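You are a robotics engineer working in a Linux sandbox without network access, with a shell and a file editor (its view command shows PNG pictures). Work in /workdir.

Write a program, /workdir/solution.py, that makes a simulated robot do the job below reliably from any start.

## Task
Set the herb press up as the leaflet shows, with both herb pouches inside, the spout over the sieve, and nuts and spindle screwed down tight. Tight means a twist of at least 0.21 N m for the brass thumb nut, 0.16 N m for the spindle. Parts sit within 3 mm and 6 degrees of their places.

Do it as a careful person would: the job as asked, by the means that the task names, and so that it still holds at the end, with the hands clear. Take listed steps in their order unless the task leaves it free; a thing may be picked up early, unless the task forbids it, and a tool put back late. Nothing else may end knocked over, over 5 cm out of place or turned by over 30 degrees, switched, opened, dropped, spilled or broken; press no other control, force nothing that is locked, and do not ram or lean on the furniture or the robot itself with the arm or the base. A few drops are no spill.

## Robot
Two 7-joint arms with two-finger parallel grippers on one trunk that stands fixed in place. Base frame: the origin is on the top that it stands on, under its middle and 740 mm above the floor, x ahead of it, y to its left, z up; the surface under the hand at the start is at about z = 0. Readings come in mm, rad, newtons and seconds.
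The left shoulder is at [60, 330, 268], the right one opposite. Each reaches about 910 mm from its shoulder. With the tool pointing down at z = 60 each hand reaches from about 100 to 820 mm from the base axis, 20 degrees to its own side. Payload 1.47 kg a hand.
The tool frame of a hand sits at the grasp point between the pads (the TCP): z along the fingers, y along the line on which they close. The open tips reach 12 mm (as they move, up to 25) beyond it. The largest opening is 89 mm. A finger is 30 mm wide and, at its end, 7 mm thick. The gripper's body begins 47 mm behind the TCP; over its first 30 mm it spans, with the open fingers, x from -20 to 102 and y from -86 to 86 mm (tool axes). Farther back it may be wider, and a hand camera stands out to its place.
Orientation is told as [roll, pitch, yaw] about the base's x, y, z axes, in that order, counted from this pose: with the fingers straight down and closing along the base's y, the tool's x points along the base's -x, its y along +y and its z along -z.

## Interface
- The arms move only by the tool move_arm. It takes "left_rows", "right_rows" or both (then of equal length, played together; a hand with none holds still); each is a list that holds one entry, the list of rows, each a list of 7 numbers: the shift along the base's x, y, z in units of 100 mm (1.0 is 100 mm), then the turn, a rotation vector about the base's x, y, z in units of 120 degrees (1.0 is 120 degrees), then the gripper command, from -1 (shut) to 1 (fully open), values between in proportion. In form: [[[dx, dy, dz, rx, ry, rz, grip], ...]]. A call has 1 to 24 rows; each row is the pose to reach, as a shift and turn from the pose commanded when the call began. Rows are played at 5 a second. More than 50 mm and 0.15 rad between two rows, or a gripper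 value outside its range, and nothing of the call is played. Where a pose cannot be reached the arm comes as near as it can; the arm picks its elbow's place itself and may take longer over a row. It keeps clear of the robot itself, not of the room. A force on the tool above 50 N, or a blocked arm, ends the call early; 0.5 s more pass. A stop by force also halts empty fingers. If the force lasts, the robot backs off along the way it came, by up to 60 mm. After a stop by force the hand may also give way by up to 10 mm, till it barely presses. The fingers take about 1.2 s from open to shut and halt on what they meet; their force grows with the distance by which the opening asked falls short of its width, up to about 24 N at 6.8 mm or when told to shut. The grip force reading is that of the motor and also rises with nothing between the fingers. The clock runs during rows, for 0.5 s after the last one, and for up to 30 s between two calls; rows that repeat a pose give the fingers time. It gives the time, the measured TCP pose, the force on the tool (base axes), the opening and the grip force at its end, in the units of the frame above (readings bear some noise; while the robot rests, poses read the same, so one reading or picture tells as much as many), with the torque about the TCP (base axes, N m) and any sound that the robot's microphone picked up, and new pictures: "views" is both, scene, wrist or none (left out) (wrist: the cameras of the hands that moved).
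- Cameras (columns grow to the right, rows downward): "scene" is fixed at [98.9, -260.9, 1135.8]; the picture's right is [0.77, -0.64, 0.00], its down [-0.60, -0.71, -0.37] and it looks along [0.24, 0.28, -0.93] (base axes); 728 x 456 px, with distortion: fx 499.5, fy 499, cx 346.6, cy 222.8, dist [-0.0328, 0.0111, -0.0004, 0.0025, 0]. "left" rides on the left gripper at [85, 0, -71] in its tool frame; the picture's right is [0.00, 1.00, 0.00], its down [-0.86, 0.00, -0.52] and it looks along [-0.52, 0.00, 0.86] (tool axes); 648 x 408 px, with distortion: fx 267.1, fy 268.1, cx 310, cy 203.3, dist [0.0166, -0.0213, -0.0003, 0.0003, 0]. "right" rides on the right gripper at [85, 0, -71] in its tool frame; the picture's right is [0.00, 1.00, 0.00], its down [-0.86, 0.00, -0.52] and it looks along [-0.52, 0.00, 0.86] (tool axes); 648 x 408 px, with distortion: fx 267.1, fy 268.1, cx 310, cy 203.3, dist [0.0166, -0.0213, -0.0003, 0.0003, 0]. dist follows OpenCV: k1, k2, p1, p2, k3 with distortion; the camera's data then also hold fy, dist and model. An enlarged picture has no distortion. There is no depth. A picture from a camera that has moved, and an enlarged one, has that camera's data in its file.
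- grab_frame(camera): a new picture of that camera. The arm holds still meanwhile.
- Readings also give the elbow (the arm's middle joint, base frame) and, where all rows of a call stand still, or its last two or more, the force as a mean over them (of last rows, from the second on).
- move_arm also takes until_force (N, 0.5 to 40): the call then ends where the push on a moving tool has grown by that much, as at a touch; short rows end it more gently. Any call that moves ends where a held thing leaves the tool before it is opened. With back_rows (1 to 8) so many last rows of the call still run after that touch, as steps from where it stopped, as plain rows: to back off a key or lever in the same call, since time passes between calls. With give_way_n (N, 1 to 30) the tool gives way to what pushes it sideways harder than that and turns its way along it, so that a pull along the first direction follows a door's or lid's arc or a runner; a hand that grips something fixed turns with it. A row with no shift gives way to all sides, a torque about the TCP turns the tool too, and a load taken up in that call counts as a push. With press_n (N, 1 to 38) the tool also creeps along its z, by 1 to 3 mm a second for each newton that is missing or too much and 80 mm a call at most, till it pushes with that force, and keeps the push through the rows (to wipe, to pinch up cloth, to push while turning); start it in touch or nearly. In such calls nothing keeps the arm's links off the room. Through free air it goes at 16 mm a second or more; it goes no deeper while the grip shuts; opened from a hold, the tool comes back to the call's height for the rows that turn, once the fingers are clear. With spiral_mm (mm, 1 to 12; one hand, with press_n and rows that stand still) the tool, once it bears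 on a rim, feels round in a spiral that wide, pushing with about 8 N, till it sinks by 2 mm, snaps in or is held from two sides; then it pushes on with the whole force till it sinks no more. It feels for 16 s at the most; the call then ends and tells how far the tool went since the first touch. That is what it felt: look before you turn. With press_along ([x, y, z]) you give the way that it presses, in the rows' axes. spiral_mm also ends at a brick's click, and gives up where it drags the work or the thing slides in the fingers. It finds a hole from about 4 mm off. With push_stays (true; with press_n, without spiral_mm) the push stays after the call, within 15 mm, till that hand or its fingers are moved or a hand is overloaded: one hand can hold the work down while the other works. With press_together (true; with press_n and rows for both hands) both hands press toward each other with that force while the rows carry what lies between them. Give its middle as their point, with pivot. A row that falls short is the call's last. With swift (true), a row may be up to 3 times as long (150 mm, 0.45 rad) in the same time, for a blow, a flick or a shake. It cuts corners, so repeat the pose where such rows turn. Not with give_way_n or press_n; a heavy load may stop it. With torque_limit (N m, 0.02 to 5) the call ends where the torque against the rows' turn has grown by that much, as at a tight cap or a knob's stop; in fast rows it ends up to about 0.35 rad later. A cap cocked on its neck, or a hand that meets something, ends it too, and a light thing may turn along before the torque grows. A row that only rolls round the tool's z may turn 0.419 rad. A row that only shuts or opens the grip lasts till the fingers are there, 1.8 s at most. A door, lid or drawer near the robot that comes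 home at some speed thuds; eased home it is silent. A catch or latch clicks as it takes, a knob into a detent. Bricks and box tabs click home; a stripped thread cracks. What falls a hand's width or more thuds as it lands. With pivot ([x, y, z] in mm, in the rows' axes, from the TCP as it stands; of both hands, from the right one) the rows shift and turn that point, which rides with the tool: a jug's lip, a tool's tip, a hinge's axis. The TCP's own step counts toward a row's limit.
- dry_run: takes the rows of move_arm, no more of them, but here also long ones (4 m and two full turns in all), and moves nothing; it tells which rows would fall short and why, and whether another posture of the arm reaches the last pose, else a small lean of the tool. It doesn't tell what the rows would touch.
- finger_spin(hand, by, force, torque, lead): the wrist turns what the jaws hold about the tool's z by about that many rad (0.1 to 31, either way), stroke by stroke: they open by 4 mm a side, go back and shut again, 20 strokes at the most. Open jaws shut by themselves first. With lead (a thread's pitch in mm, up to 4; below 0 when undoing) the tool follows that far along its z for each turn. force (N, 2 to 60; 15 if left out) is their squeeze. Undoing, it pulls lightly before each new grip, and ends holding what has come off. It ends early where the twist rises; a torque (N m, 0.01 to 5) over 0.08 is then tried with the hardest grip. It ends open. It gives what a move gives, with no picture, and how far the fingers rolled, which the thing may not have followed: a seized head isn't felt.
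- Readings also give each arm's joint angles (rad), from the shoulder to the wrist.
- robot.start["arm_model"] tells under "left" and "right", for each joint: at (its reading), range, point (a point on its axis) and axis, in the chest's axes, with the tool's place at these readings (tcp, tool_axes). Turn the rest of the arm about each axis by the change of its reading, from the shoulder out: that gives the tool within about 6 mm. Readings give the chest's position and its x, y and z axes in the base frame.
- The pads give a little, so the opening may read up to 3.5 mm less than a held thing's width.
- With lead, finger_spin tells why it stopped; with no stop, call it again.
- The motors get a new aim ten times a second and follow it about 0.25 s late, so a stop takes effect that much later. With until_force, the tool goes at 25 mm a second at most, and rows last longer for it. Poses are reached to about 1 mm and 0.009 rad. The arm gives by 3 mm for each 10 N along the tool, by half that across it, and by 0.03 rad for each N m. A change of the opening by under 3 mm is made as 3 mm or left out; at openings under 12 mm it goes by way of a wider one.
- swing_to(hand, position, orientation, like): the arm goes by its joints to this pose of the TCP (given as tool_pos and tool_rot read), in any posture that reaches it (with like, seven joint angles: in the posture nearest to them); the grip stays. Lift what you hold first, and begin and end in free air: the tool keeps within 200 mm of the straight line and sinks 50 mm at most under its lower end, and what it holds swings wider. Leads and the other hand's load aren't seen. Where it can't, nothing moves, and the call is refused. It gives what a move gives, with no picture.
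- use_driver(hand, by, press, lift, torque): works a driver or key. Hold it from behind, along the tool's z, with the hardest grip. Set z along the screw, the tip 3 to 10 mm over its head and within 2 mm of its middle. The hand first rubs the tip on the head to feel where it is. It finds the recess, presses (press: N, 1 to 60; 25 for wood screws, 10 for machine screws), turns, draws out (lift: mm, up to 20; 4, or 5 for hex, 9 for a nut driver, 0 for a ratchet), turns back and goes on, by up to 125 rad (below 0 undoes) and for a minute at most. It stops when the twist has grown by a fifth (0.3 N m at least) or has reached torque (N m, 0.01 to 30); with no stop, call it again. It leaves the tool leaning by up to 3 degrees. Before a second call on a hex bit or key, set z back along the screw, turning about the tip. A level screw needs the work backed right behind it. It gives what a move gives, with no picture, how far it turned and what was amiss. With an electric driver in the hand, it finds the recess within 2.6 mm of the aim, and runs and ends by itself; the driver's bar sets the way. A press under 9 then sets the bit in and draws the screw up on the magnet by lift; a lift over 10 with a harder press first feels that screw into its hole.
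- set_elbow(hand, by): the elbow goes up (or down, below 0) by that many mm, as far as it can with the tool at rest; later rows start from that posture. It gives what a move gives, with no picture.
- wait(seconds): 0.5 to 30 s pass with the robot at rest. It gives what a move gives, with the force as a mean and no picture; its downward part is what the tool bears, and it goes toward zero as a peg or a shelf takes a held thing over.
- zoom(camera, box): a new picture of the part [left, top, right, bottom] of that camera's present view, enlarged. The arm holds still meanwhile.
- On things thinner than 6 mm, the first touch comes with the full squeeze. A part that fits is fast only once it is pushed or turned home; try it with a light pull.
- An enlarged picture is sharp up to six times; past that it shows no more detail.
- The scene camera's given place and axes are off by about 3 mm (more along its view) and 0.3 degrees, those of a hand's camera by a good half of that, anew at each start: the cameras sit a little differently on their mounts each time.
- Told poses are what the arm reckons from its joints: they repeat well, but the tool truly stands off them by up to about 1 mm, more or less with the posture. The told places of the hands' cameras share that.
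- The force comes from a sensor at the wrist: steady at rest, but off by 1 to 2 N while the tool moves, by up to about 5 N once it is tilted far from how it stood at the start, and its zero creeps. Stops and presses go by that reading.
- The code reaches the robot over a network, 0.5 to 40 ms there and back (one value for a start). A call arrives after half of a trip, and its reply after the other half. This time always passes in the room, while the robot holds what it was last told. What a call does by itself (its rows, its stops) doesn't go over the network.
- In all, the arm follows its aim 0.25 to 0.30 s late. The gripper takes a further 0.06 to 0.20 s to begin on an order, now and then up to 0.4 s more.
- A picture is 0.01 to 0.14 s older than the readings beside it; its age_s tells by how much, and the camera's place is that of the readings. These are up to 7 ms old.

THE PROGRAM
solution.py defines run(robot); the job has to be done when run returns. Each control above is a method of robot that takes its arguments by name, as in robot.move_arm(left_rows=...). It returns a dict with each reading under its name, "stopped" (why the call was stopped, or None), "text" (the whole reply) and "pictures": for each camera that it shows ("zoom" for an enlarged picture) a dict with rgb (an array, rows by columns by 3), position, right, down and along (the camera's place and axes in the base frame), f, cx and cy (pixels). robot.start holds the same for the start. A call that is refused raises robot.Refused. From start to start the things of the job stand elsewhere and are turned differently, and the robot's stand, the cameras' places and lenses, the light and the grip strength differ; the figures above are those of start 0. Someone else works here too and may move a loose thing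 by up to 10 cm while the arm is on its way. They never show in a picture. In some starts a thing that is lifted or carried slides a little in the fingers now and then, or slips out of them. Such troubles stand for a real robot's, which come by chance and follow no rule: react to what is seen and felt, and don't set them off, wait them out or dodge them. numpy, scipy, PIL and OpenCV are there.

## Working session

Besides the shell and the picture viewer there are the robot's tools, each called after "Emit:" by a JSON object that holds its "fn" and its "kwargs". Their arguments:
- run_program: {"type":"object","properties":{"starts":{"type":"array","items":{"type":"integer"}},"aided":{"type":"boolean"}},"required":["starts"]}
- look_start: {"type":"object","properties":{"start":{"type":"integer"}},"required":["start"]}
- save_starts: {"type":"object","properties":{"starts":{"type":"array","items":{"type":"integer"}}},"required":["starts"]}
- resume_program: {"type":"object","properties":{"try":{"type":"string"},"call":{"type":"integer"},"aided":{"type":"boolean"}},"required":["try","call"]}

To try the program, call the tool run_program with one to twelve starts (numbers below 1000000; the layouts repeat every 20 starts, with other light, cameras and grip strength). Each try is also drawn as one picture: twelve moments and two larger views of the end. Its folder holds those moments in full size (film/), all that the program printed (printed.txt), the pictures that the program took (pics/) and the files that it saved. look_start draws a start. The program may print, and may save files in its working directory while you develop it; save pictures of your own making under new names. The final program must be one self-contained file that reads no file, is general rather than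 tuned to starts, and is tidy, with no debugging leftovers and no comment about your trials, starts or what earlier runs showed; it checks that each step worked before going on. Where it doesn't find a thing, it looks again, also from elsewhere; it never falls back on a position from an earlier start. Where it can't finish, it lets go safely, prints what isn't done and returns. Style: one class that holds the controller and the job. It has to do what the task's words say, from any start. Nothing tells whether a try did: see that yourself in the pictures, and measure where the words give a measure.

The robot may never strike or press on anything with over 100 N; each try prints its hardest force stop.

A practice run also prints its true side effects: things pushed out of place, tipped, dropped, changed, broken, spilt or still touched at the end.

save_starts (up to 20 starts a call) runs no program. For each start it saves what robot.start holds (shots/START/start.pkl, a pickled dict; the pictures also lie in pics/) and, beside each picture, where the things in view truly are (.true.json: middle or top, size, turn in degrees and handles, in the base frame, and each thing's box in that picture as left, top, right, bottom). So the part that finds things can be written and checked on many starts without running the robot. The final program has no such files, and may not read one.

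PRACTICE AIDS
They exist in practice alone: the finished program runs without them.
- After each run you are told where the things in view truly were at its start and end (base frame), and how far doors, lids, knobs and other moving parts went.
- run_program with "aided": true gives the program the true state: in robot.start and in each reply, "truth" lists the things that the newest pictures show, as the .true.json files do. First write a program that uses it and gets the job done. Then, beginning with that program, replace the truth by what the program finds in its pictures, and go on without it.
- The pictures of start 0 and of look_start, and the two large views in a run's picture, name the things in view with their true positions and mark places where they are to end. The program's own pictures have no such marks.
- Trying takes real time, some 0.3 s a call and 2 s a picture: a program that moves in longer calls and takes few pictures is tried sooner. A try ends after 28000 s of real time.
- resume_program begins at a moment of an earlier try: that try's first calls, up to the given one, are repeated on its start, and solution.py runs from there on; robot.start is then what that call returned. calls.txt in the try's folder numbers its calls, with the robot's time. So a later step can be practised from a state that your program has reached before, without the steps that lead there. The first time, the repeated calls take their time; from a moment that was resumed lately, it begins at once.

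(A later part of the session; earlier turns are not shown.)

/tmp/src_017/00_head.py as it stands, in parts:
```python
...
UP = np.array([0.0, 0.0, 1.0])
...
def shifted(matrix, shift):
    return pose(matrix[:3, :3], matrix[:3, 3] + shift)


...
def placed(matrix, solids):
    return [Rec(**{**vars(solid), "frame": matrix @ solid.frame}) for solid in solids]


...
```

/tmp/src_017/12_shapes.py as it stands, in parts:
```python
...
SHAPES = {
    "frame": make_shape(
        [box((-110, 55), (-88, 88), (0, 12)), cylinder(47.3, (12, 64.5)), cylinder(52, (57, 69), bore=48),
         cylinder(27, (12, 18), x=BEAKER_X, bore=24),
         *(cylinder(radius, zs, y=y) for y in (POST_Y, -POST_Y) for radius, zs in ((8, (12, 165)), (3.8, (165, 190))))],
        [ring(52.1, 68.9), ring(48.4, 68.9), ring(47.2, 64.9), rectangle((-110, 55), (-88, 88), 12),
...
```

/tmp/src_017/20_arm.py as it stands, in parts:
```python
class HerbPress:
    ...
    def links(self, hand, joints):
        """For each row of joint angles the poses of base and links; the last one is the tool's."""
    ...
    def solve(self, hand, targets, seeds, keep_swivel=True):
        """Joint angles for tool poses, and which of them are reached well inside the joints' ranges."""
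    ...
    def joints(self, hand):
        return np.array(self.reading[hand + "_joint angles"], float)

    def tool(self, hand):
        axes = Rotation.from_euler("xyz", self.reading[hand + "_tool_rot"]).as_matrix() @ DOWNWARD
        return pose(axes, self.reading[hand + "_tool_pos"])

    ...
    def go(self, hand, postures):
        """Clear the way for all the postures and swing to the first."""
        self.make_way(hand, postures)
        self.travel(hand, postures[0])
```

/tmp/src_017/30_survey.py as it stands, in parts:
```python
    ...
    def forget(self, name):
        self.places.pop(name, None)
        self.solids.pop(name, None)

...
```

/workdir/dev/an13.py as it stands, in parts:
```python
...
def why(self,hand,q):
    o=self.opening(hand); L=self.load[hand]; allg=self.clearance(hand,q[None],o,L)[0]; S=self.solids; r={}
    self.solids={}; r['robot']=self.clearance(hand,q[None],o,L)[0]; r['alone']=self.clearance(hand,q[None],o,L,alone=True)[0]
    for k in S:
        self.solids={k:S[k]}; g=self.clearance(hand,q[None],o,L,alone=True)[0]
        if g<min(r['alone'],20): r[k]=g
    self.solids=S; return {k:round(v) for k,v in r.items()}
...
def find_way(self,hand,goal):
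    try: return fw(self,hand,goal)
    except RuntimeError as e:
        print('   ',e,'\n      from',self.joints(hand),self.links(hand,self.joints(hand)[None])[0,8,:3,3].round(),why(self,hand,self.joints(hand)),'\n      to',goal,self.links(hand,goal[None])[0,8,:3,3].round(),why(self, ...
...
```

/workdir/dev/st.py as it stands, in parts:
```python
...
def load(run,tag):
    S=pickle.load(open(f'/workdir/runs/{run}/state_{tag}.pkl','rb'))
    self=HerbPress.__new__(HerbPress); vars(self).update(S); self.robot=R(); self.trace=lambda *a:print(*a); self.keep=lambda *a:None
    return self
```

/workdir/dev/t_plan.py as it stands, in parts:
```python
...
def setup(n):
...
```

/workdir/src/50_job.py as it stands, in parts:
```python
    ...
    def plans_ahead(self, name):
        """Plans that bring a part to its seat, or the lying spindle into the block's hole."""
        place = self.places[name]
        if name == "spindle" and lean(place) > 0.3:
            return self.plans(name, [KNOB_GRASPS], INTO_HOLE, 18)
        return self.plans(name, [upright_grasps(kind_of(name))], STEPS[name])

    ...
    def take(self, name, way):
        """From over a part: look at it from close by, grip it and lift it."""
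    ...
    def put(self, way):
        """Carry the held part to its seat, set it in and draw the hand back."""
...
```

View /workdir/dev/a.png

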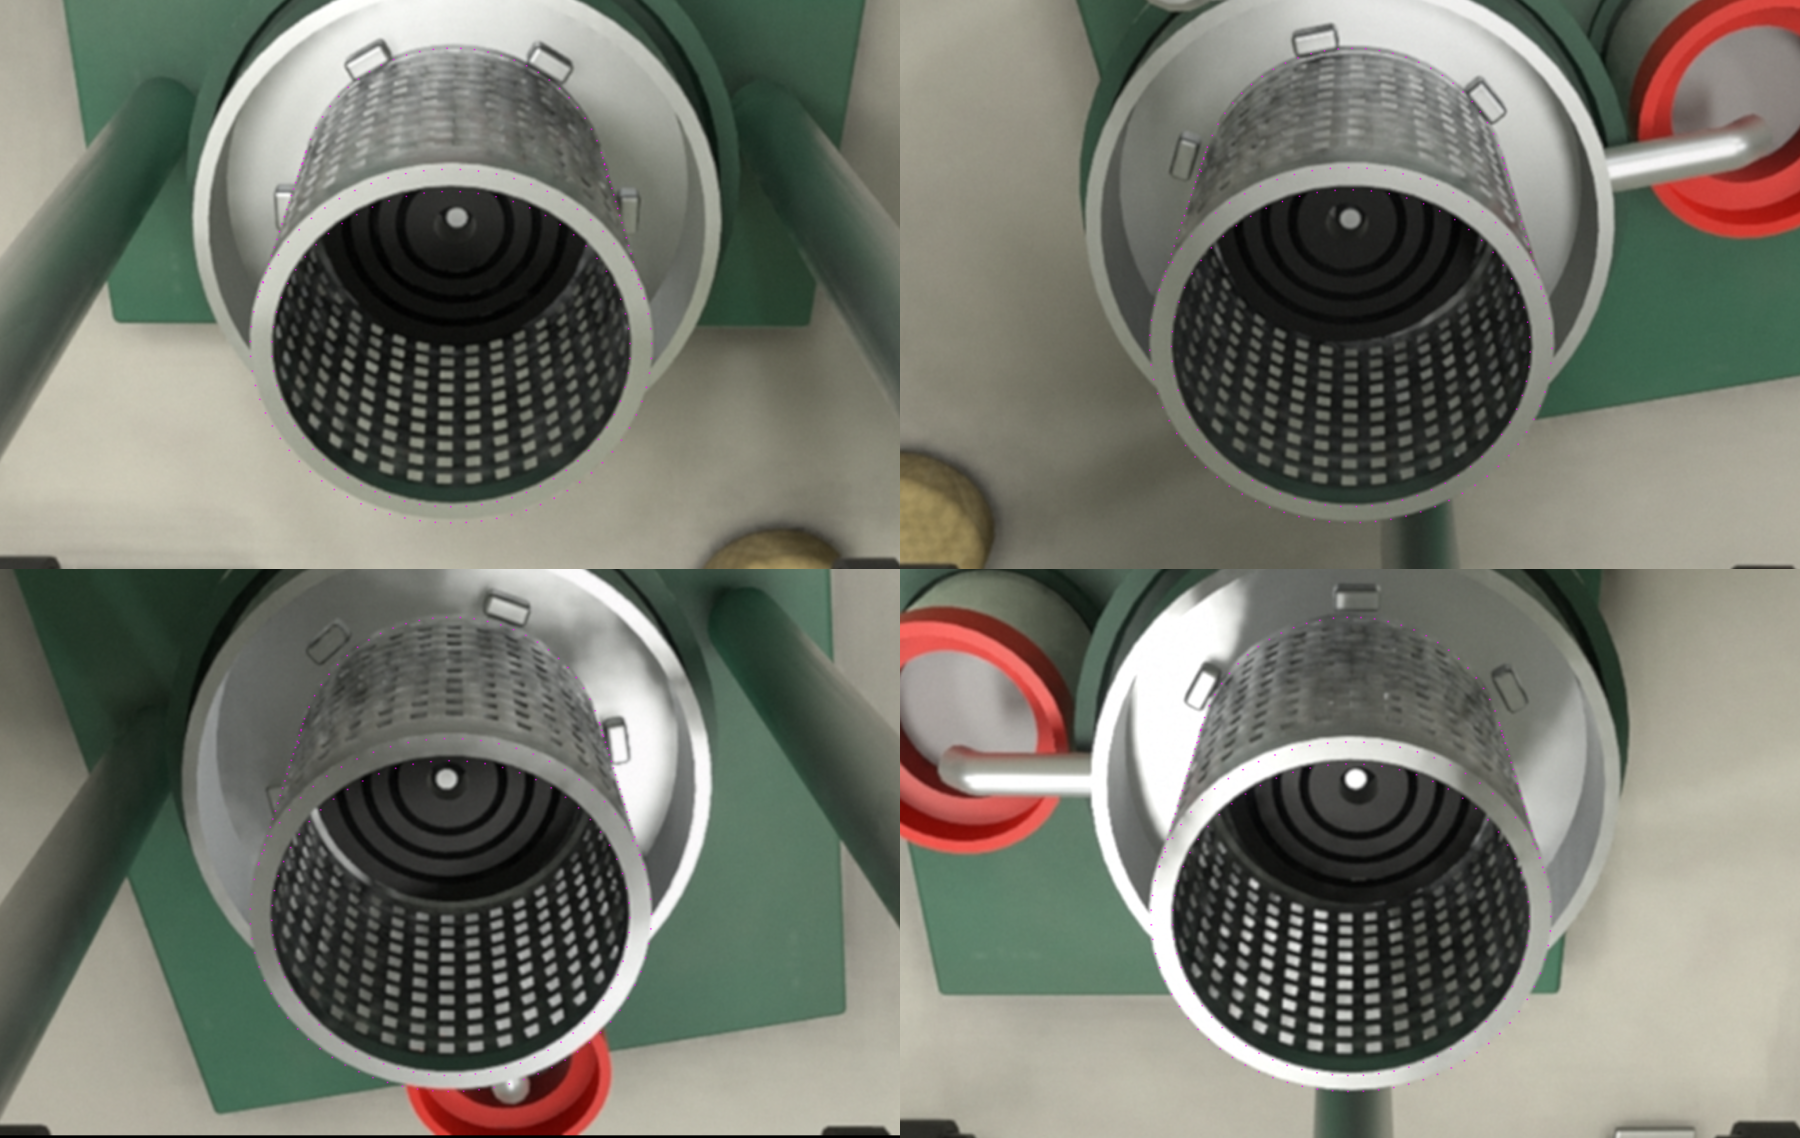

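```bash
cd /workdir; cat dev/fake.py dev/t_plan.py dev/an13.py; sed -n '/STEP pan/,/STEP disc/p' runs/017_start0/log.txt | cut -c1-150 | head -30
```

```text
import pickle,sys,numpy as np
sys.path.insert(0,'/workdir')
import solution as S
from scipy.spatial.transform import Rotation
import json
def truth(n):
    T={}
    for c in ('scene','left','right'):
        for t in json.load(open(f'/workdir/shots/{n%20}/pics/000_{c}.true.json'))['things']: T[(t['name'],tuple(t['centre']))]=t
    extra={8:[('red sieve',125,175,11)],9:[],11:[('white plunger',129,-216,18)]}
    return list(T.values())+[dict(name=e[0],centre=list(e[1:]),yaw=0,tilt=0) for e in extra.get(n%20,[])]
class Fake:
    class Refused(Exception): pass
    def __init__(s,n):
        s.start=pickle.load(open(f'/workdir/shots/{n}/start.pkl','rb')); s.start['truth']=truth(n); s.r=dict(s.start)
    def swing_to(s,hand,position,orientation,like):
        s.r=dict(s.r); s.r[hand+'_tool_pos']=position; s.r[hand+'_tool_rot']=orientation; s.r[hand+'_joint angles']=like; return s.r
    def wait(s,seconds): return s.r
    def zoom(s,camera,box): return dict(pictures=dict(zoom=None))
if __name__=='__main__':
    S.dump=lambda *a:None
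    for n in map(int,sys.argv[1:]): S.run(Fake(n))
# offline: is there a plan for every part in every layout?
import sys,pickle,time; sys.path.insert(0,'/workdir'); sys.path.insert(0,'/workdir/dev')
from solution import *
from data import truth
class R: pass
def setup(n):
    r=R(); r.start=pickle.load(open(f'/workdir/shots/{n}/start.pkl','rb')); self=HerbPress(r); cnt={}
    self.trace=lambda *a:None
    for t in truth(n):
        k=t['kind']; c=t['c']; name=k
        if k in('pouch','nut'): cnt[k]=cnt.get(k,0)+1; name=f'{k} {cnt[k]}'
        if k=='spindle':
            if t['tilt']<20: P=at(c[0],c[1],4)
            else:
                a=SPY(t); P=at(c[0]-35*np.cos(a),c[1]-35*np.sin(a),0,a)@SHAPES["spindle"].rests[0]
        elif k=='crossbar': P=at(c[0],c[1],0,t['yaw']+np.pi/2)
        elif k=='leaflet': P=at(c[0]-96,c[1],0,t['yaw']+np.pi/2)
        else: P=at(c[0],c[1],30 if k=='nut' else 0,t['yaw'])
        self.note(name,P)
    F=self.places['frame']; self.solids['room']=placed(F,ROOM); self.note('block',F@at(89.5,-290,0))
    if 'leaflet' not in self.places: self.note('leaflet',F@at(145,-270,0))
    # a robot that only swings
    def call(name,**a):
        assert name=='swing_to'; h=a['hand']; self.reading=dict(self.reading); self.reading[h+'_joint angles']=a['like']; self.reading[h+'_tool_pos']=a['position']; self.reading[h+'_tool_rot']=a['orientation']; self.swings+=1
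        return {'stopped':None}
    self.call=call; self.swings=0; self.carry=lambda h,j:None
    return self
SPY=lambda t:t['yaw']+np.pi/2
def tour(self):
    out=[]; S=self.solids; F=self.places['frame']; self.snap=lambda *a:1
    self.solids={'mast':S['mast'],'room':[box((-2000, 2000), (480, 1200), (0, 2000))]}
    if not self.overview('right',-230,False): out.append('!!view0')
    self.solids.update(room=S['room'],frame=S['frame'])
    for i,(h,y,near) in enumerate((('right',-230,True),('left',F[1,3]+270,False),('left',F[1,3]+270,True))):
        if not self.overview(h,y,near): out.append(f'!!view{i+1}')
    self.solids.update(leaflet=S['leaflet'],block=S['block'])
    for hand in HANDS:
        routes = [[F @ pose(yawed(a) @ DOWNWARD, (-15, 0, 250))] for a in np.arange(0, 6.2, 0.8)]
        joints=self.rate(hand, routes, self.opening(hand), alone=True)[0].joints[0].copy()
        for roll in np.array([2.1, 0, -2.1]) * np.copysign(1, self.joints(hand)[6]):
            joints[6] = roll
            try: self.go(hand, joints[None])
            except RuntimeError as e: out.append(f'!!calib {e}')
    self.solids=S; return out
def walk(self,name,take,put):
    h=take.hand; self.go(h,np.vstack([take.joints,put.joints])); self.reading=dict(self.reading); self.reading[h+'_grip_width']=take.grasp.width
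    self.forget(name); self.load[h]=placed(np.linalg.inv(take.grasp.tool),SHAPES[kind_of(name)].solids)
    try: self.travel(h,put.joints[0])
    finally:
        self.load[h]=None; self.note(name,self.places.get(put.step.base,np.eye(4))@put.seat)
        self.reading[h+'_grip_width']=take.grasp.width+11
        j=self.solve(h,shifted(put.route[-1],(min(put.step.depth,15)+45)*UP)[None],put.joints[-1:])[0][0]; self.reading[h+'_joint angles']=j
if __name__=='__main__':
  for n in map(int,sys.argv[1:]):
    self=setup(n); out=[]; t0=time.time()
    out+=tour(self)
    for name in STEPS:
        if name not in self.places: out.append(name+' ?'); continue
        for _ in range(4):
            plans=self.plans_ahead(name); was=self.last_seen[name][:2].round()
            plan = plans[0] if plans and plans[0][0].gap > 8 else self.plan_relocation(name) or next(iter(plans), None)
            if not plan: out.append(f'{name} NONE {was}'); break
            t,p=plan; txt=f'{t.hand[0]}{t.gap:.0f}/{p.gap:.0f}'
            if p.step.base is None: out.append(f'[MOVE {name} {was} {txt} tilt {np.pi-lean(t.route[0]):.2f} w{t.grasp.width:.0f}+{t.spare} to {p.seat[:2,3].round()}]')
            elif p.step is INTO_HOLE: out.append(f'STAND {txt} {np.pi-lean(t.route[0]):.1f}')
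            elif t.gap<15: out.append(f'{name} {txt}')
            try: walk(self,name,t,p)
            except RuntimeError as e: out.append(f'!!{name}: {e}'); self.note(name,self.places.get(p.step.base,np.eye(4))@p.seat)
            if p.step is STEPS[name]: break
        self.note(name,self.places['frame']@STEPS[name].seat); self.in_press.append(name)
    print(n,round(time.time()-t0),'s',self.swings,'swings',' '.join(out),flush=True)
exec(open('/workdir/dev/t_plan.py').read().split("if __name__")[0])
def why(self,hand,q):
    o=self.opening(hand); L=self.load[hand]; allg=self.clearance(hand,q[None],o,L)[0]; S=self.solids; r={}
    self.solids={}; r['robot']=self.clearance(hand,q[None],o,L)[0]; r['alone']=self.clearance(hand,q[None],o,L,alone=True)[0]
    for k in S:
        self.solids={k:S[k]}; g=self.clearance(hand,q[None],o,L,alone=True)[0]
        if g<min(r['alone'],20): r[k]=g
    self.solids=S; return {k:round(v) for k,v in r.items()}
fw=HerbPress.find_way
def find_way(self,hand,goal):
    try: return fw(self,hand,goal)
    except RuntimeError as e:
        print('   ',e,'\n      from',self.joints(hand),self.links(hand,self.joints(hand)[None])[0,8,:3,3].round(),why(self,hand,self.joints(hand)),'\n      to',goal,self.links(hand,goal[None])[0,8,:3,3].round(),why(self,hand,goal),'other',self.joints(OTHER[hand]),self.links(OTHER[hand],self.joints(OTHER[hand])[None])[0,8,:3,3].round()); raise
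HerbPress.find_way=find_way
for n in map(int,sys.argv[1:]):
    self=setup(n); print(n)
    try:
      for name in STEPS:
        for _ in range(4):
            plans=self.plans_ahead(name)
            t,p = plans[0] if plans and plans[0][0].gap > 8 else self.plan_relocation(name) or next(iter(plans), None)
            walk(self,name,t,p)
            if p.step is STEPS[name]: break
        self.in_press.append(name)
    except RuntimeError as e: print('  ',name,e)
210 STEP pan
210 take pan right 43 6 frame [1.03 0.49 0.   1.71 0.   0.94 2.53] [ 0.62  0.12  0.    2.2   0.    0.82 -0.96]
217   [shot 32 ]
217    seen [406.98 171.92  -0.57] [ 2.97 -0.92 -0.6 ] 0.0 0.75
224   [shot 33 ]
224    seen [407.17 172.15  -0.79] [ 0.19  0.23 -0.22] 0.001 0.7
226    grip 5.8 23.1 [ 0.2 -0.4 -0.7] [-0.08 -0.29  0.34]
227    lifted 5.8 23.1 [-0.2 -0.1 -2.1]
227 ERROR pan the right arm finds no clear way
234   [shot 34 ]
234    load [ 0.31  1.35 -0.2 ] [-0.06 -0.04 -0.4 ] 0.6
237   call move_arm stopped in row 24 (right hand): the force on the tool changed by as much as was asked; the commanded pose now lies on the row's li
243    down [ 0.1   0.51 -0.61] [ 0.6  0.1 -0.6] 5.8
245    let go 16.9 [ 0.   0.1 -0.7]
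245 take pan right 32 6 frame [0.95 0.39 0.   1.87 0.   0.88 1.73] [ 0.62  0.12  0.    2.2   0.    0.82 -0.96]
248   [shot 35 ]
248    seen [409.88 149.88  -0.63] [-0.15 -0.81 -0.11] 0.004 0.77
253   [shot 36 ]
253    seen [409.88 150.15  -0.75] [-0.    0.27 -0.12] 0.002 0.71
255    grip 5.8 23.7 [ 0.1  0.1 -0.7] [-0.15  0.1   0.29]
256    lifted 5.8 23.4 [-0.2 -0.1 -1.9]
256 ERROR pan the right arm finds no clear way
263   [shot 37 ]
263    load [-0.21  1.33 -0.31] [-0.01  0.08  0.18] 0.61
266   call move_arm stopped in row 24 (right hand): the force on the tool changed by as much as was asked; the commanded pose now lies on the row's li
272    down [ 0.33 -0.01 -0.58] [ 0.3  0.3 -1.2] 5.8
275    let go 16.9 [ 0.3 -0.1 -0.5]
275 take pan right 54 6 frame [ 1.09  0.22  0.    2.11 -0.    0.81  1.09] [ 0.62  0.12  0.    2.2   0.    0.82 -0.96]
277   [shot 38 ]
277    seen [290.36 152.48  -0.48] [0.04 2.53 0.15] 0.001 0.71
```

```bash
cd /workdir; cat > dev/an22.py <<'EOF'
exec(open('/workdir/dev/an13.py').read().split("for n in map(int,sys.argv[1:]):\n    self=setup(n); print(n)")[0])
self=setup(0); S=pickle.load(open('/workdir/runs/017_start0/state_pan.pkl','rb')); vars(self).update(S)
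plans=self.plans_ahead('pan'); take,put=plans[0]; print(take.hand,take.joints[0],put.joints[0],put.gap)
h='right'; self.go(h,np.vstack([take.joints,put.joints])); self.reading[h+'_grip_width']=5.8; self.forget('pan'); self.load[h]=placed(np.linalg.inv(take.grasp.tool),SHAPES['pan'].solids)
print('left',self.joints('left'),self.tool('left')[:3,3]); q=put.joints[0]; T=self.links(h,q[None])[0,8]
for dz in range(0,200,12):
    j=self.solve(h,shifted(T,dz*UP)[None],[q])[0][0]; print(dz,why(self,h,j))
print(len(self.find_way(h,q)))
EOF
python dev/an22.py
```

```text
right [1.03 0.49 0.   1.71 0.   0.94 2.53] [ 0.62  0.12  0.    2.2   0.    0.82 -0.96] 6.433940205159331
left [ 1.56  0.17 -1.3   1.46 -0.03  1.49  2.13] [552.6 180.  426. ]
0 {'robot': 93, 'alone': 93, 'frame': 14}
12 {'robot': 104, 'alone': 105, 'frame': 14}
24 {'robot': 99, 'alone': 117, 'frame': 14}
36 {'robot': 95, 'alone': 129, 'frame': 14}
48 {'robot': 91, 'alone': 141, 'frame': 14}
60 {'robot': 87, 'alone': 153, 'frame': 14}
72 {'robot': 84, 'alone': 165, 'frame': 14}
84 {'robot': 82, 'alone': 177, 'frame': 18}
96 {'robot': 80, 'alone': 189, 'frame': 18}
108 {'robot': 79, 'alone': 194}
120 {'robot': 78, 'alone': 194}
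132 {'robot': 78, 'alone': 194}
144 {'robot': 79, 'alone': 194}
156 {'robot': 80, 'alone': 194}
168 {'robot': 81, 'alone': 194}
180 {'robot': 76, 'alone': 194}
192 {'robot': 69, 'alone': 194}
    the right arm finds no clear way 
      from [1.03 0.49 0.   1.71 0.   0.94 2.53] [360. 170. 115.] {'robot': 55, 'alone': 80} 
      to [ 0.62  0.12  0.    2.2   0.    0.82 -0.96] [440. -60. 128.] {'robot': 93, 'alone': 93, 'frame': 14} other [ 1.56  0.17 -1.3   1.46 -0.03  1.49  2.13] [553. 180. 426.]Traceback (most recent call last):
  File "/workdir/dev/an22.py", line 8, in <module>
    print(len(self.find_way(h,q)))
              ~~~~~~~~~~~~~^^^^^
  File "<string>", line 11, in find_way
  File "/workdir/solution.py", line 944, in find_way
    raise RuntimeError(f"the {hand} arm finds no clear way")
RuntimeError: the right arm finds no clear way
```

```bash
cd /workdir; grep -H -E "ERROR|alternative|left the tool|no longer|lost" runs/01[0-7]*/log.txt | grep -v "call move_arm stopped in row.*force on the tool changed" | cut -c6-190
```

```text
010_start14/log.txt:165 ERROR the fingers met something on the way down
010_start14/log.txt:198 ERROR it is no longer where it was
010_start14/log.txt:239 ERROR it is no longer where it was
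010_start4/log.txt:110 ERROR it is no longer where it was
010_start4/log.txt:117 ERROR it is no longer where it was
010_start6/log.txt:154 ERROR the right arm was stopped on its way
010_start6/log.txt:167 ERROR swing_to was refused: it found no way there; nothing moved
011_start12/log.txt:304 ERROR pouch 2 it does not sit right
011_start12/log.txt:313 ERROR pouch 2 the fingers did not close on it
011_start12/log.txt:362 ERROR pouch 2 it was not found
011_start12/log.txt:391 ERROR pouch 2 it was not found
011_start12/log.txt:423 ERROR pouch 2 it was not found
011_start12/log.txt:456 ERROR pouch 2 it was not found
011_start14/log.txt:215   call swing_to stopped (right hand): the held thing left the tool; the commanded pose is now the measured one
011_start14/log.txt:217 ERROR sleeve the right arm was stopped on its way
011_start14/log.txt:558 ERROR nut 1 it binds before it is down
011_start14/log.txt:583 ERROR nut 1 it binds before it is down
011_start14/log.txt:611 ERROR nut 1 it binds before it is down
011_start4/log.txt:786 ERROR nut 2 it binds before it is down
011_start4/log.txt:816 ERROR nut 2 it binds before it is down
011_start4/log.txt:862   call move_arm stopped in row 5 (right hand): the held thing left the tool; the commanded pose is now the measured one
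011_start4/log.txt:863 ERROR spindle it slipped while it was lifted
011_start4/log.txt:896 ERROR spindle it was not found
011_start4/log.txt:924 ERROR spindle it was not found
011_start4/log.txt:949 ERROR spindle it was not found
011_start4/log.txt:974 ERROR spindle it was not found
011_start4/log.txt:999 ERROR spindle it was not found
011_start6/log.txt:573 ERROR nut 1 it binds before it is down
011_start6/log.txt:845 ERROR spindle the fingers met something on the way down
011_start6/log.txt:859 ERROR spindle the fingers met something beside it
011_start6/log.txt:873 ERROR spindle the fingers met something beside it
011_start6/log.txt:886 ERROR spindle the fingers met something on the way down
011_start6/log.txt:899 ERROR spindle the fingers met something beside it
011_start6/log.txt:913 ERROR spindle the fingers met something beside it
012_start12/log.txt:264    alternative 0.48 0.69 [ 0.18  2.73 -2.53]
012_start12/log.txt:293    alternative 0.5 0.62 [ 0.94  2.88 -2.75]
012_start14/log.txt:294   call swing_to stopped (left hand): the held thing left the tool; the commanded pose is now the measured one
012_start14/log.txt:296 ERROR plunger the left arm was stopped on its way
012_start14/log.txt:338 ERROR plunger it was not found
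012_start14/log.txt:370 ERROR plunger it was not found
012_start14/log.txt:399 ERROR plunger it was not found
012_start14/log.txt:428 ERROR plunger it was not found
012_start14/log.txt:460 ERROR plunger it was not found
012_start4/log.txt:236 ERROR pouch 1 it is no longer where it was
012_start4/log.txt:264    alternative 0.5 0.6 [-6.83  1.53 -2.91]
012_start4/log.txt:297    alternative 0.45 0.61 [-0.85  3.1  -2.89]
012_start4/log.txt:322    alternative 0.43 0.64 [ 0.24  2.85 -2.49]
012_start6/log.txt:299    alternative 0.45 0.61 [-2.16  1.67 -2.74]
012_start6/log.txt:325    alternative 0.58 0.65 [-1.4   2.61 -2.96]
012_start6/log.txt:785    alternative 0.58 0.65 [ 5.73 -2.01 -0.36]
014_start14/log.txt:300   call move_arm stopped in row 9 (left hand): the held thing left the tool; the commanded pose is now the measured one
015_start12/log.txt:270 ERROR nut 1 RuntimeError('the fingers met something on the way down')
015_start12/log.txt:339    alternative 0.73 0.79 [-2.89  0.49 -2.09]
015_start12/log.txt:381    alternative 0.76 0.8 [ 0.08  0.15 -0.16]
015_start14/log.txt:43 ERROR spindle RuntimeError('no plan')
015_start14/log.txt:116 ERROR disc RuntimeError('no plan')
015_start14/log.txt:151    alternative 0.68 0.73 [-0.18 -0.5  -0.66]
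015_start4/log.txt:136    alternative 0.83 0.88 [ 2.87 -0.08 -2.78]
015_start4/log.txt:190   call swing_to stopped (right hand): the held thing left the tool; the commanded pose is now the measured one
015_start4/log.txt:192 ERROR beaker RuntimeError('the right arm was stopped on its way')
015_start4/log.txt:195 ERROR sieve RuntimeError('no plan')
015_start4/log.txt:195 ERROR disc RuntimeError('no plan')
015_start6/log.txt:210 ERROR nut 1 RuntimeError('the fingers met something on the way down')
015_start6/log.txt:213 ERROR pouch 1 RuntimeError('no plan')
016_start12/log.txt:165    alternative 0.75 0.84 [-0.13  4.66 -2.61]
016_start12/log.txt:263 ERROR sieve RuntimeError('it is no longer where it was')
016_start12/log.txt:299 ERROR disc RuntimeError('move_arm was refused: row 10 steps farther than a row can; nothing moved')
016_start14/log.txt:132    alternative 0.61 0.71 [-0.17 -1.04  2.48]
016_start14/log.txt:177    alternative 0.54 0.73 [-4.66 -0.24 -0.47]
016_start14/log.txt:280 ERROR sieve KeyError('sieve')
016_start4/log.txt:124   call move_arm stopped in row 2 (right hand): the held thing left the tool; the commanded pose is now the measured one
016_start4/log.txt:125 ERROR sieve RuntimeError('the right arm was stopped on its way')
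016_start4/log.txt:197   call move_arm stopped in row 4 (left hand): the held thing left the tool; the commanded pose is now the measured one
016_start4/log.txt:198 ERROR nut 1 RuntimeError('the left arm was stopped on its way')
016_start4/log.txt:234 ERROR nut 2 RuntimeError('no righting')
016_start6/log.txt:141 ERROR nut 1 KeyError('nut 1')
016_start6/log.txt:179 ERROR sieve KeyError('sieve')
017_start0/log.txt:109   call move_arm stopped in row 5 (right hand): the held thing left the tool; the commanded pose is now the measured one
017_start0/log.txt:110 ERROR beaker it slipped while it was lifted
017_start0/log.txt:227 ERROR pan the right arm finds no clear way
017_start0/log.txt:256 ERROR pan the right arm finds no clear way
017_start0/log.txt:284   call move_arm stopped in row 5 (right hand): the held thing left the tool; the commanded pose is now the measured one
017_start0/log.txt:286 ERROR pan it slipped while it was lifted
017_start0/log.txt:386    alternative 0.37 0.85 [ 0.21  0.31 -5.39]
017_start0/log.txt:433   call move_arm stopped in row 6 (left hand): the held thing left the tool; the commanded pose is now the measured one
017_start0/log.txt:435 ERROR pouch 1 the left arm was stopped on its way
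017_start0/log.txt:538    alternative 0.72 0.75 [ 0.12 -0.14 -0.11]
017_start0/log.txt:583 ERROR plunger it does not sit right
017_start0/log.txt:608 ERROR plunger it does not sit right
017_start0/log.txt:634 ERROR plunger it does not sit right
017_start0/log.txt:642 ERROR plunger it is no longer where it was
017_start0/log.txt:655 ERROR plunger it is no longer where it was
017_start0/log.txt:671 ERROR plunger no arm reaches over it
017_start10/log.txt:106 ERROR sieve it is no longer where it was
017_start10/log.txt:349    alternative 0.49 0.55 [-0.09 -0.29 -0.29]
017_start10/log.txt:672    alternative 0.81 0.84 [ 0.05 -0.05 -0.14]
017_start10/log.txt:836    alternative 0.55 0.59 [-3.41  4.11  4.95]
017_start10/log.txt:991 ERROR spindle it does not go into its seat
017_start10/log.txt:992 ERROR spindle there is no spot to put it down
017_start10/log.txt:994 ERROR spindle there is no spot to put it down
017_start10/log.txt:996 ERROR spindle there is no spot to put it down
017_start10/log.txt:997 ERROR spindle there is no spot to put it down
017_start10/log.txt:999 ERROR spindle there is no spot to put it down
017_start16/log.txt:341    alternative 0.53 0.56 [-0.1  -0.31 -0.35]
017_start16/log.txt:412 ERROR plunger it does not sit right
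017_start16/log.txt:419 ERROR plunger it is no longer where it was
017_start16/log.txt:481 ERROR plunger no arm reaches over it
017_start16/log.txt:481 ERROR plunger no arm can take it
017_start16/log.txt:481 ERROR plunger no arm can take it
017_start16/log.txt:481 ERROR plunger no arm can take it
017_start17/log.txt:328    alternative 0.47 0.53 [-0.62  0.01  0.15]
017_start17/log.txt:916 ERROR spindle it was not found
017_start17/log.txt:984 ERROR spindle it was not found
017_start17/log.txt:1033 ERROR spindle it was not found
017_start17/log.txt:1083 ERROR spindle it was not found
017_start17/log.txt:1138 ERROR spindle it was not found
017_start17/log.txt:1200 ERROR spindle it was not found
017_start19/log.txt:247    alternative 0.44 0.49 [ -7.24  -7.83 -10.6 ]
017_start19/log.txt:283    alternative 0.63 0.68 [-0.2  -0.22 -0.45]
017_start19/log.txt:316    alternative 0.61 0.65 [-1.36  2.45 -2.79]
017_start19/log.txt:496    alternative 0.77 0.81 [-0.03  0.01 -0.19]
017_start19/log.txt:659    alternative 0.81 0.84 [-0.06 -0.04 -0.07]
017_start3/log.txt:246 ERROR disc it is no longer where it was
017_start3/log.txt:382    alternative 0.49 0.61 [-2.3   3.09 -3.08]
017_start3/log.txt:680    alternative 0.75 0.78 [ 0.03 -0.05 -0.13]
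```

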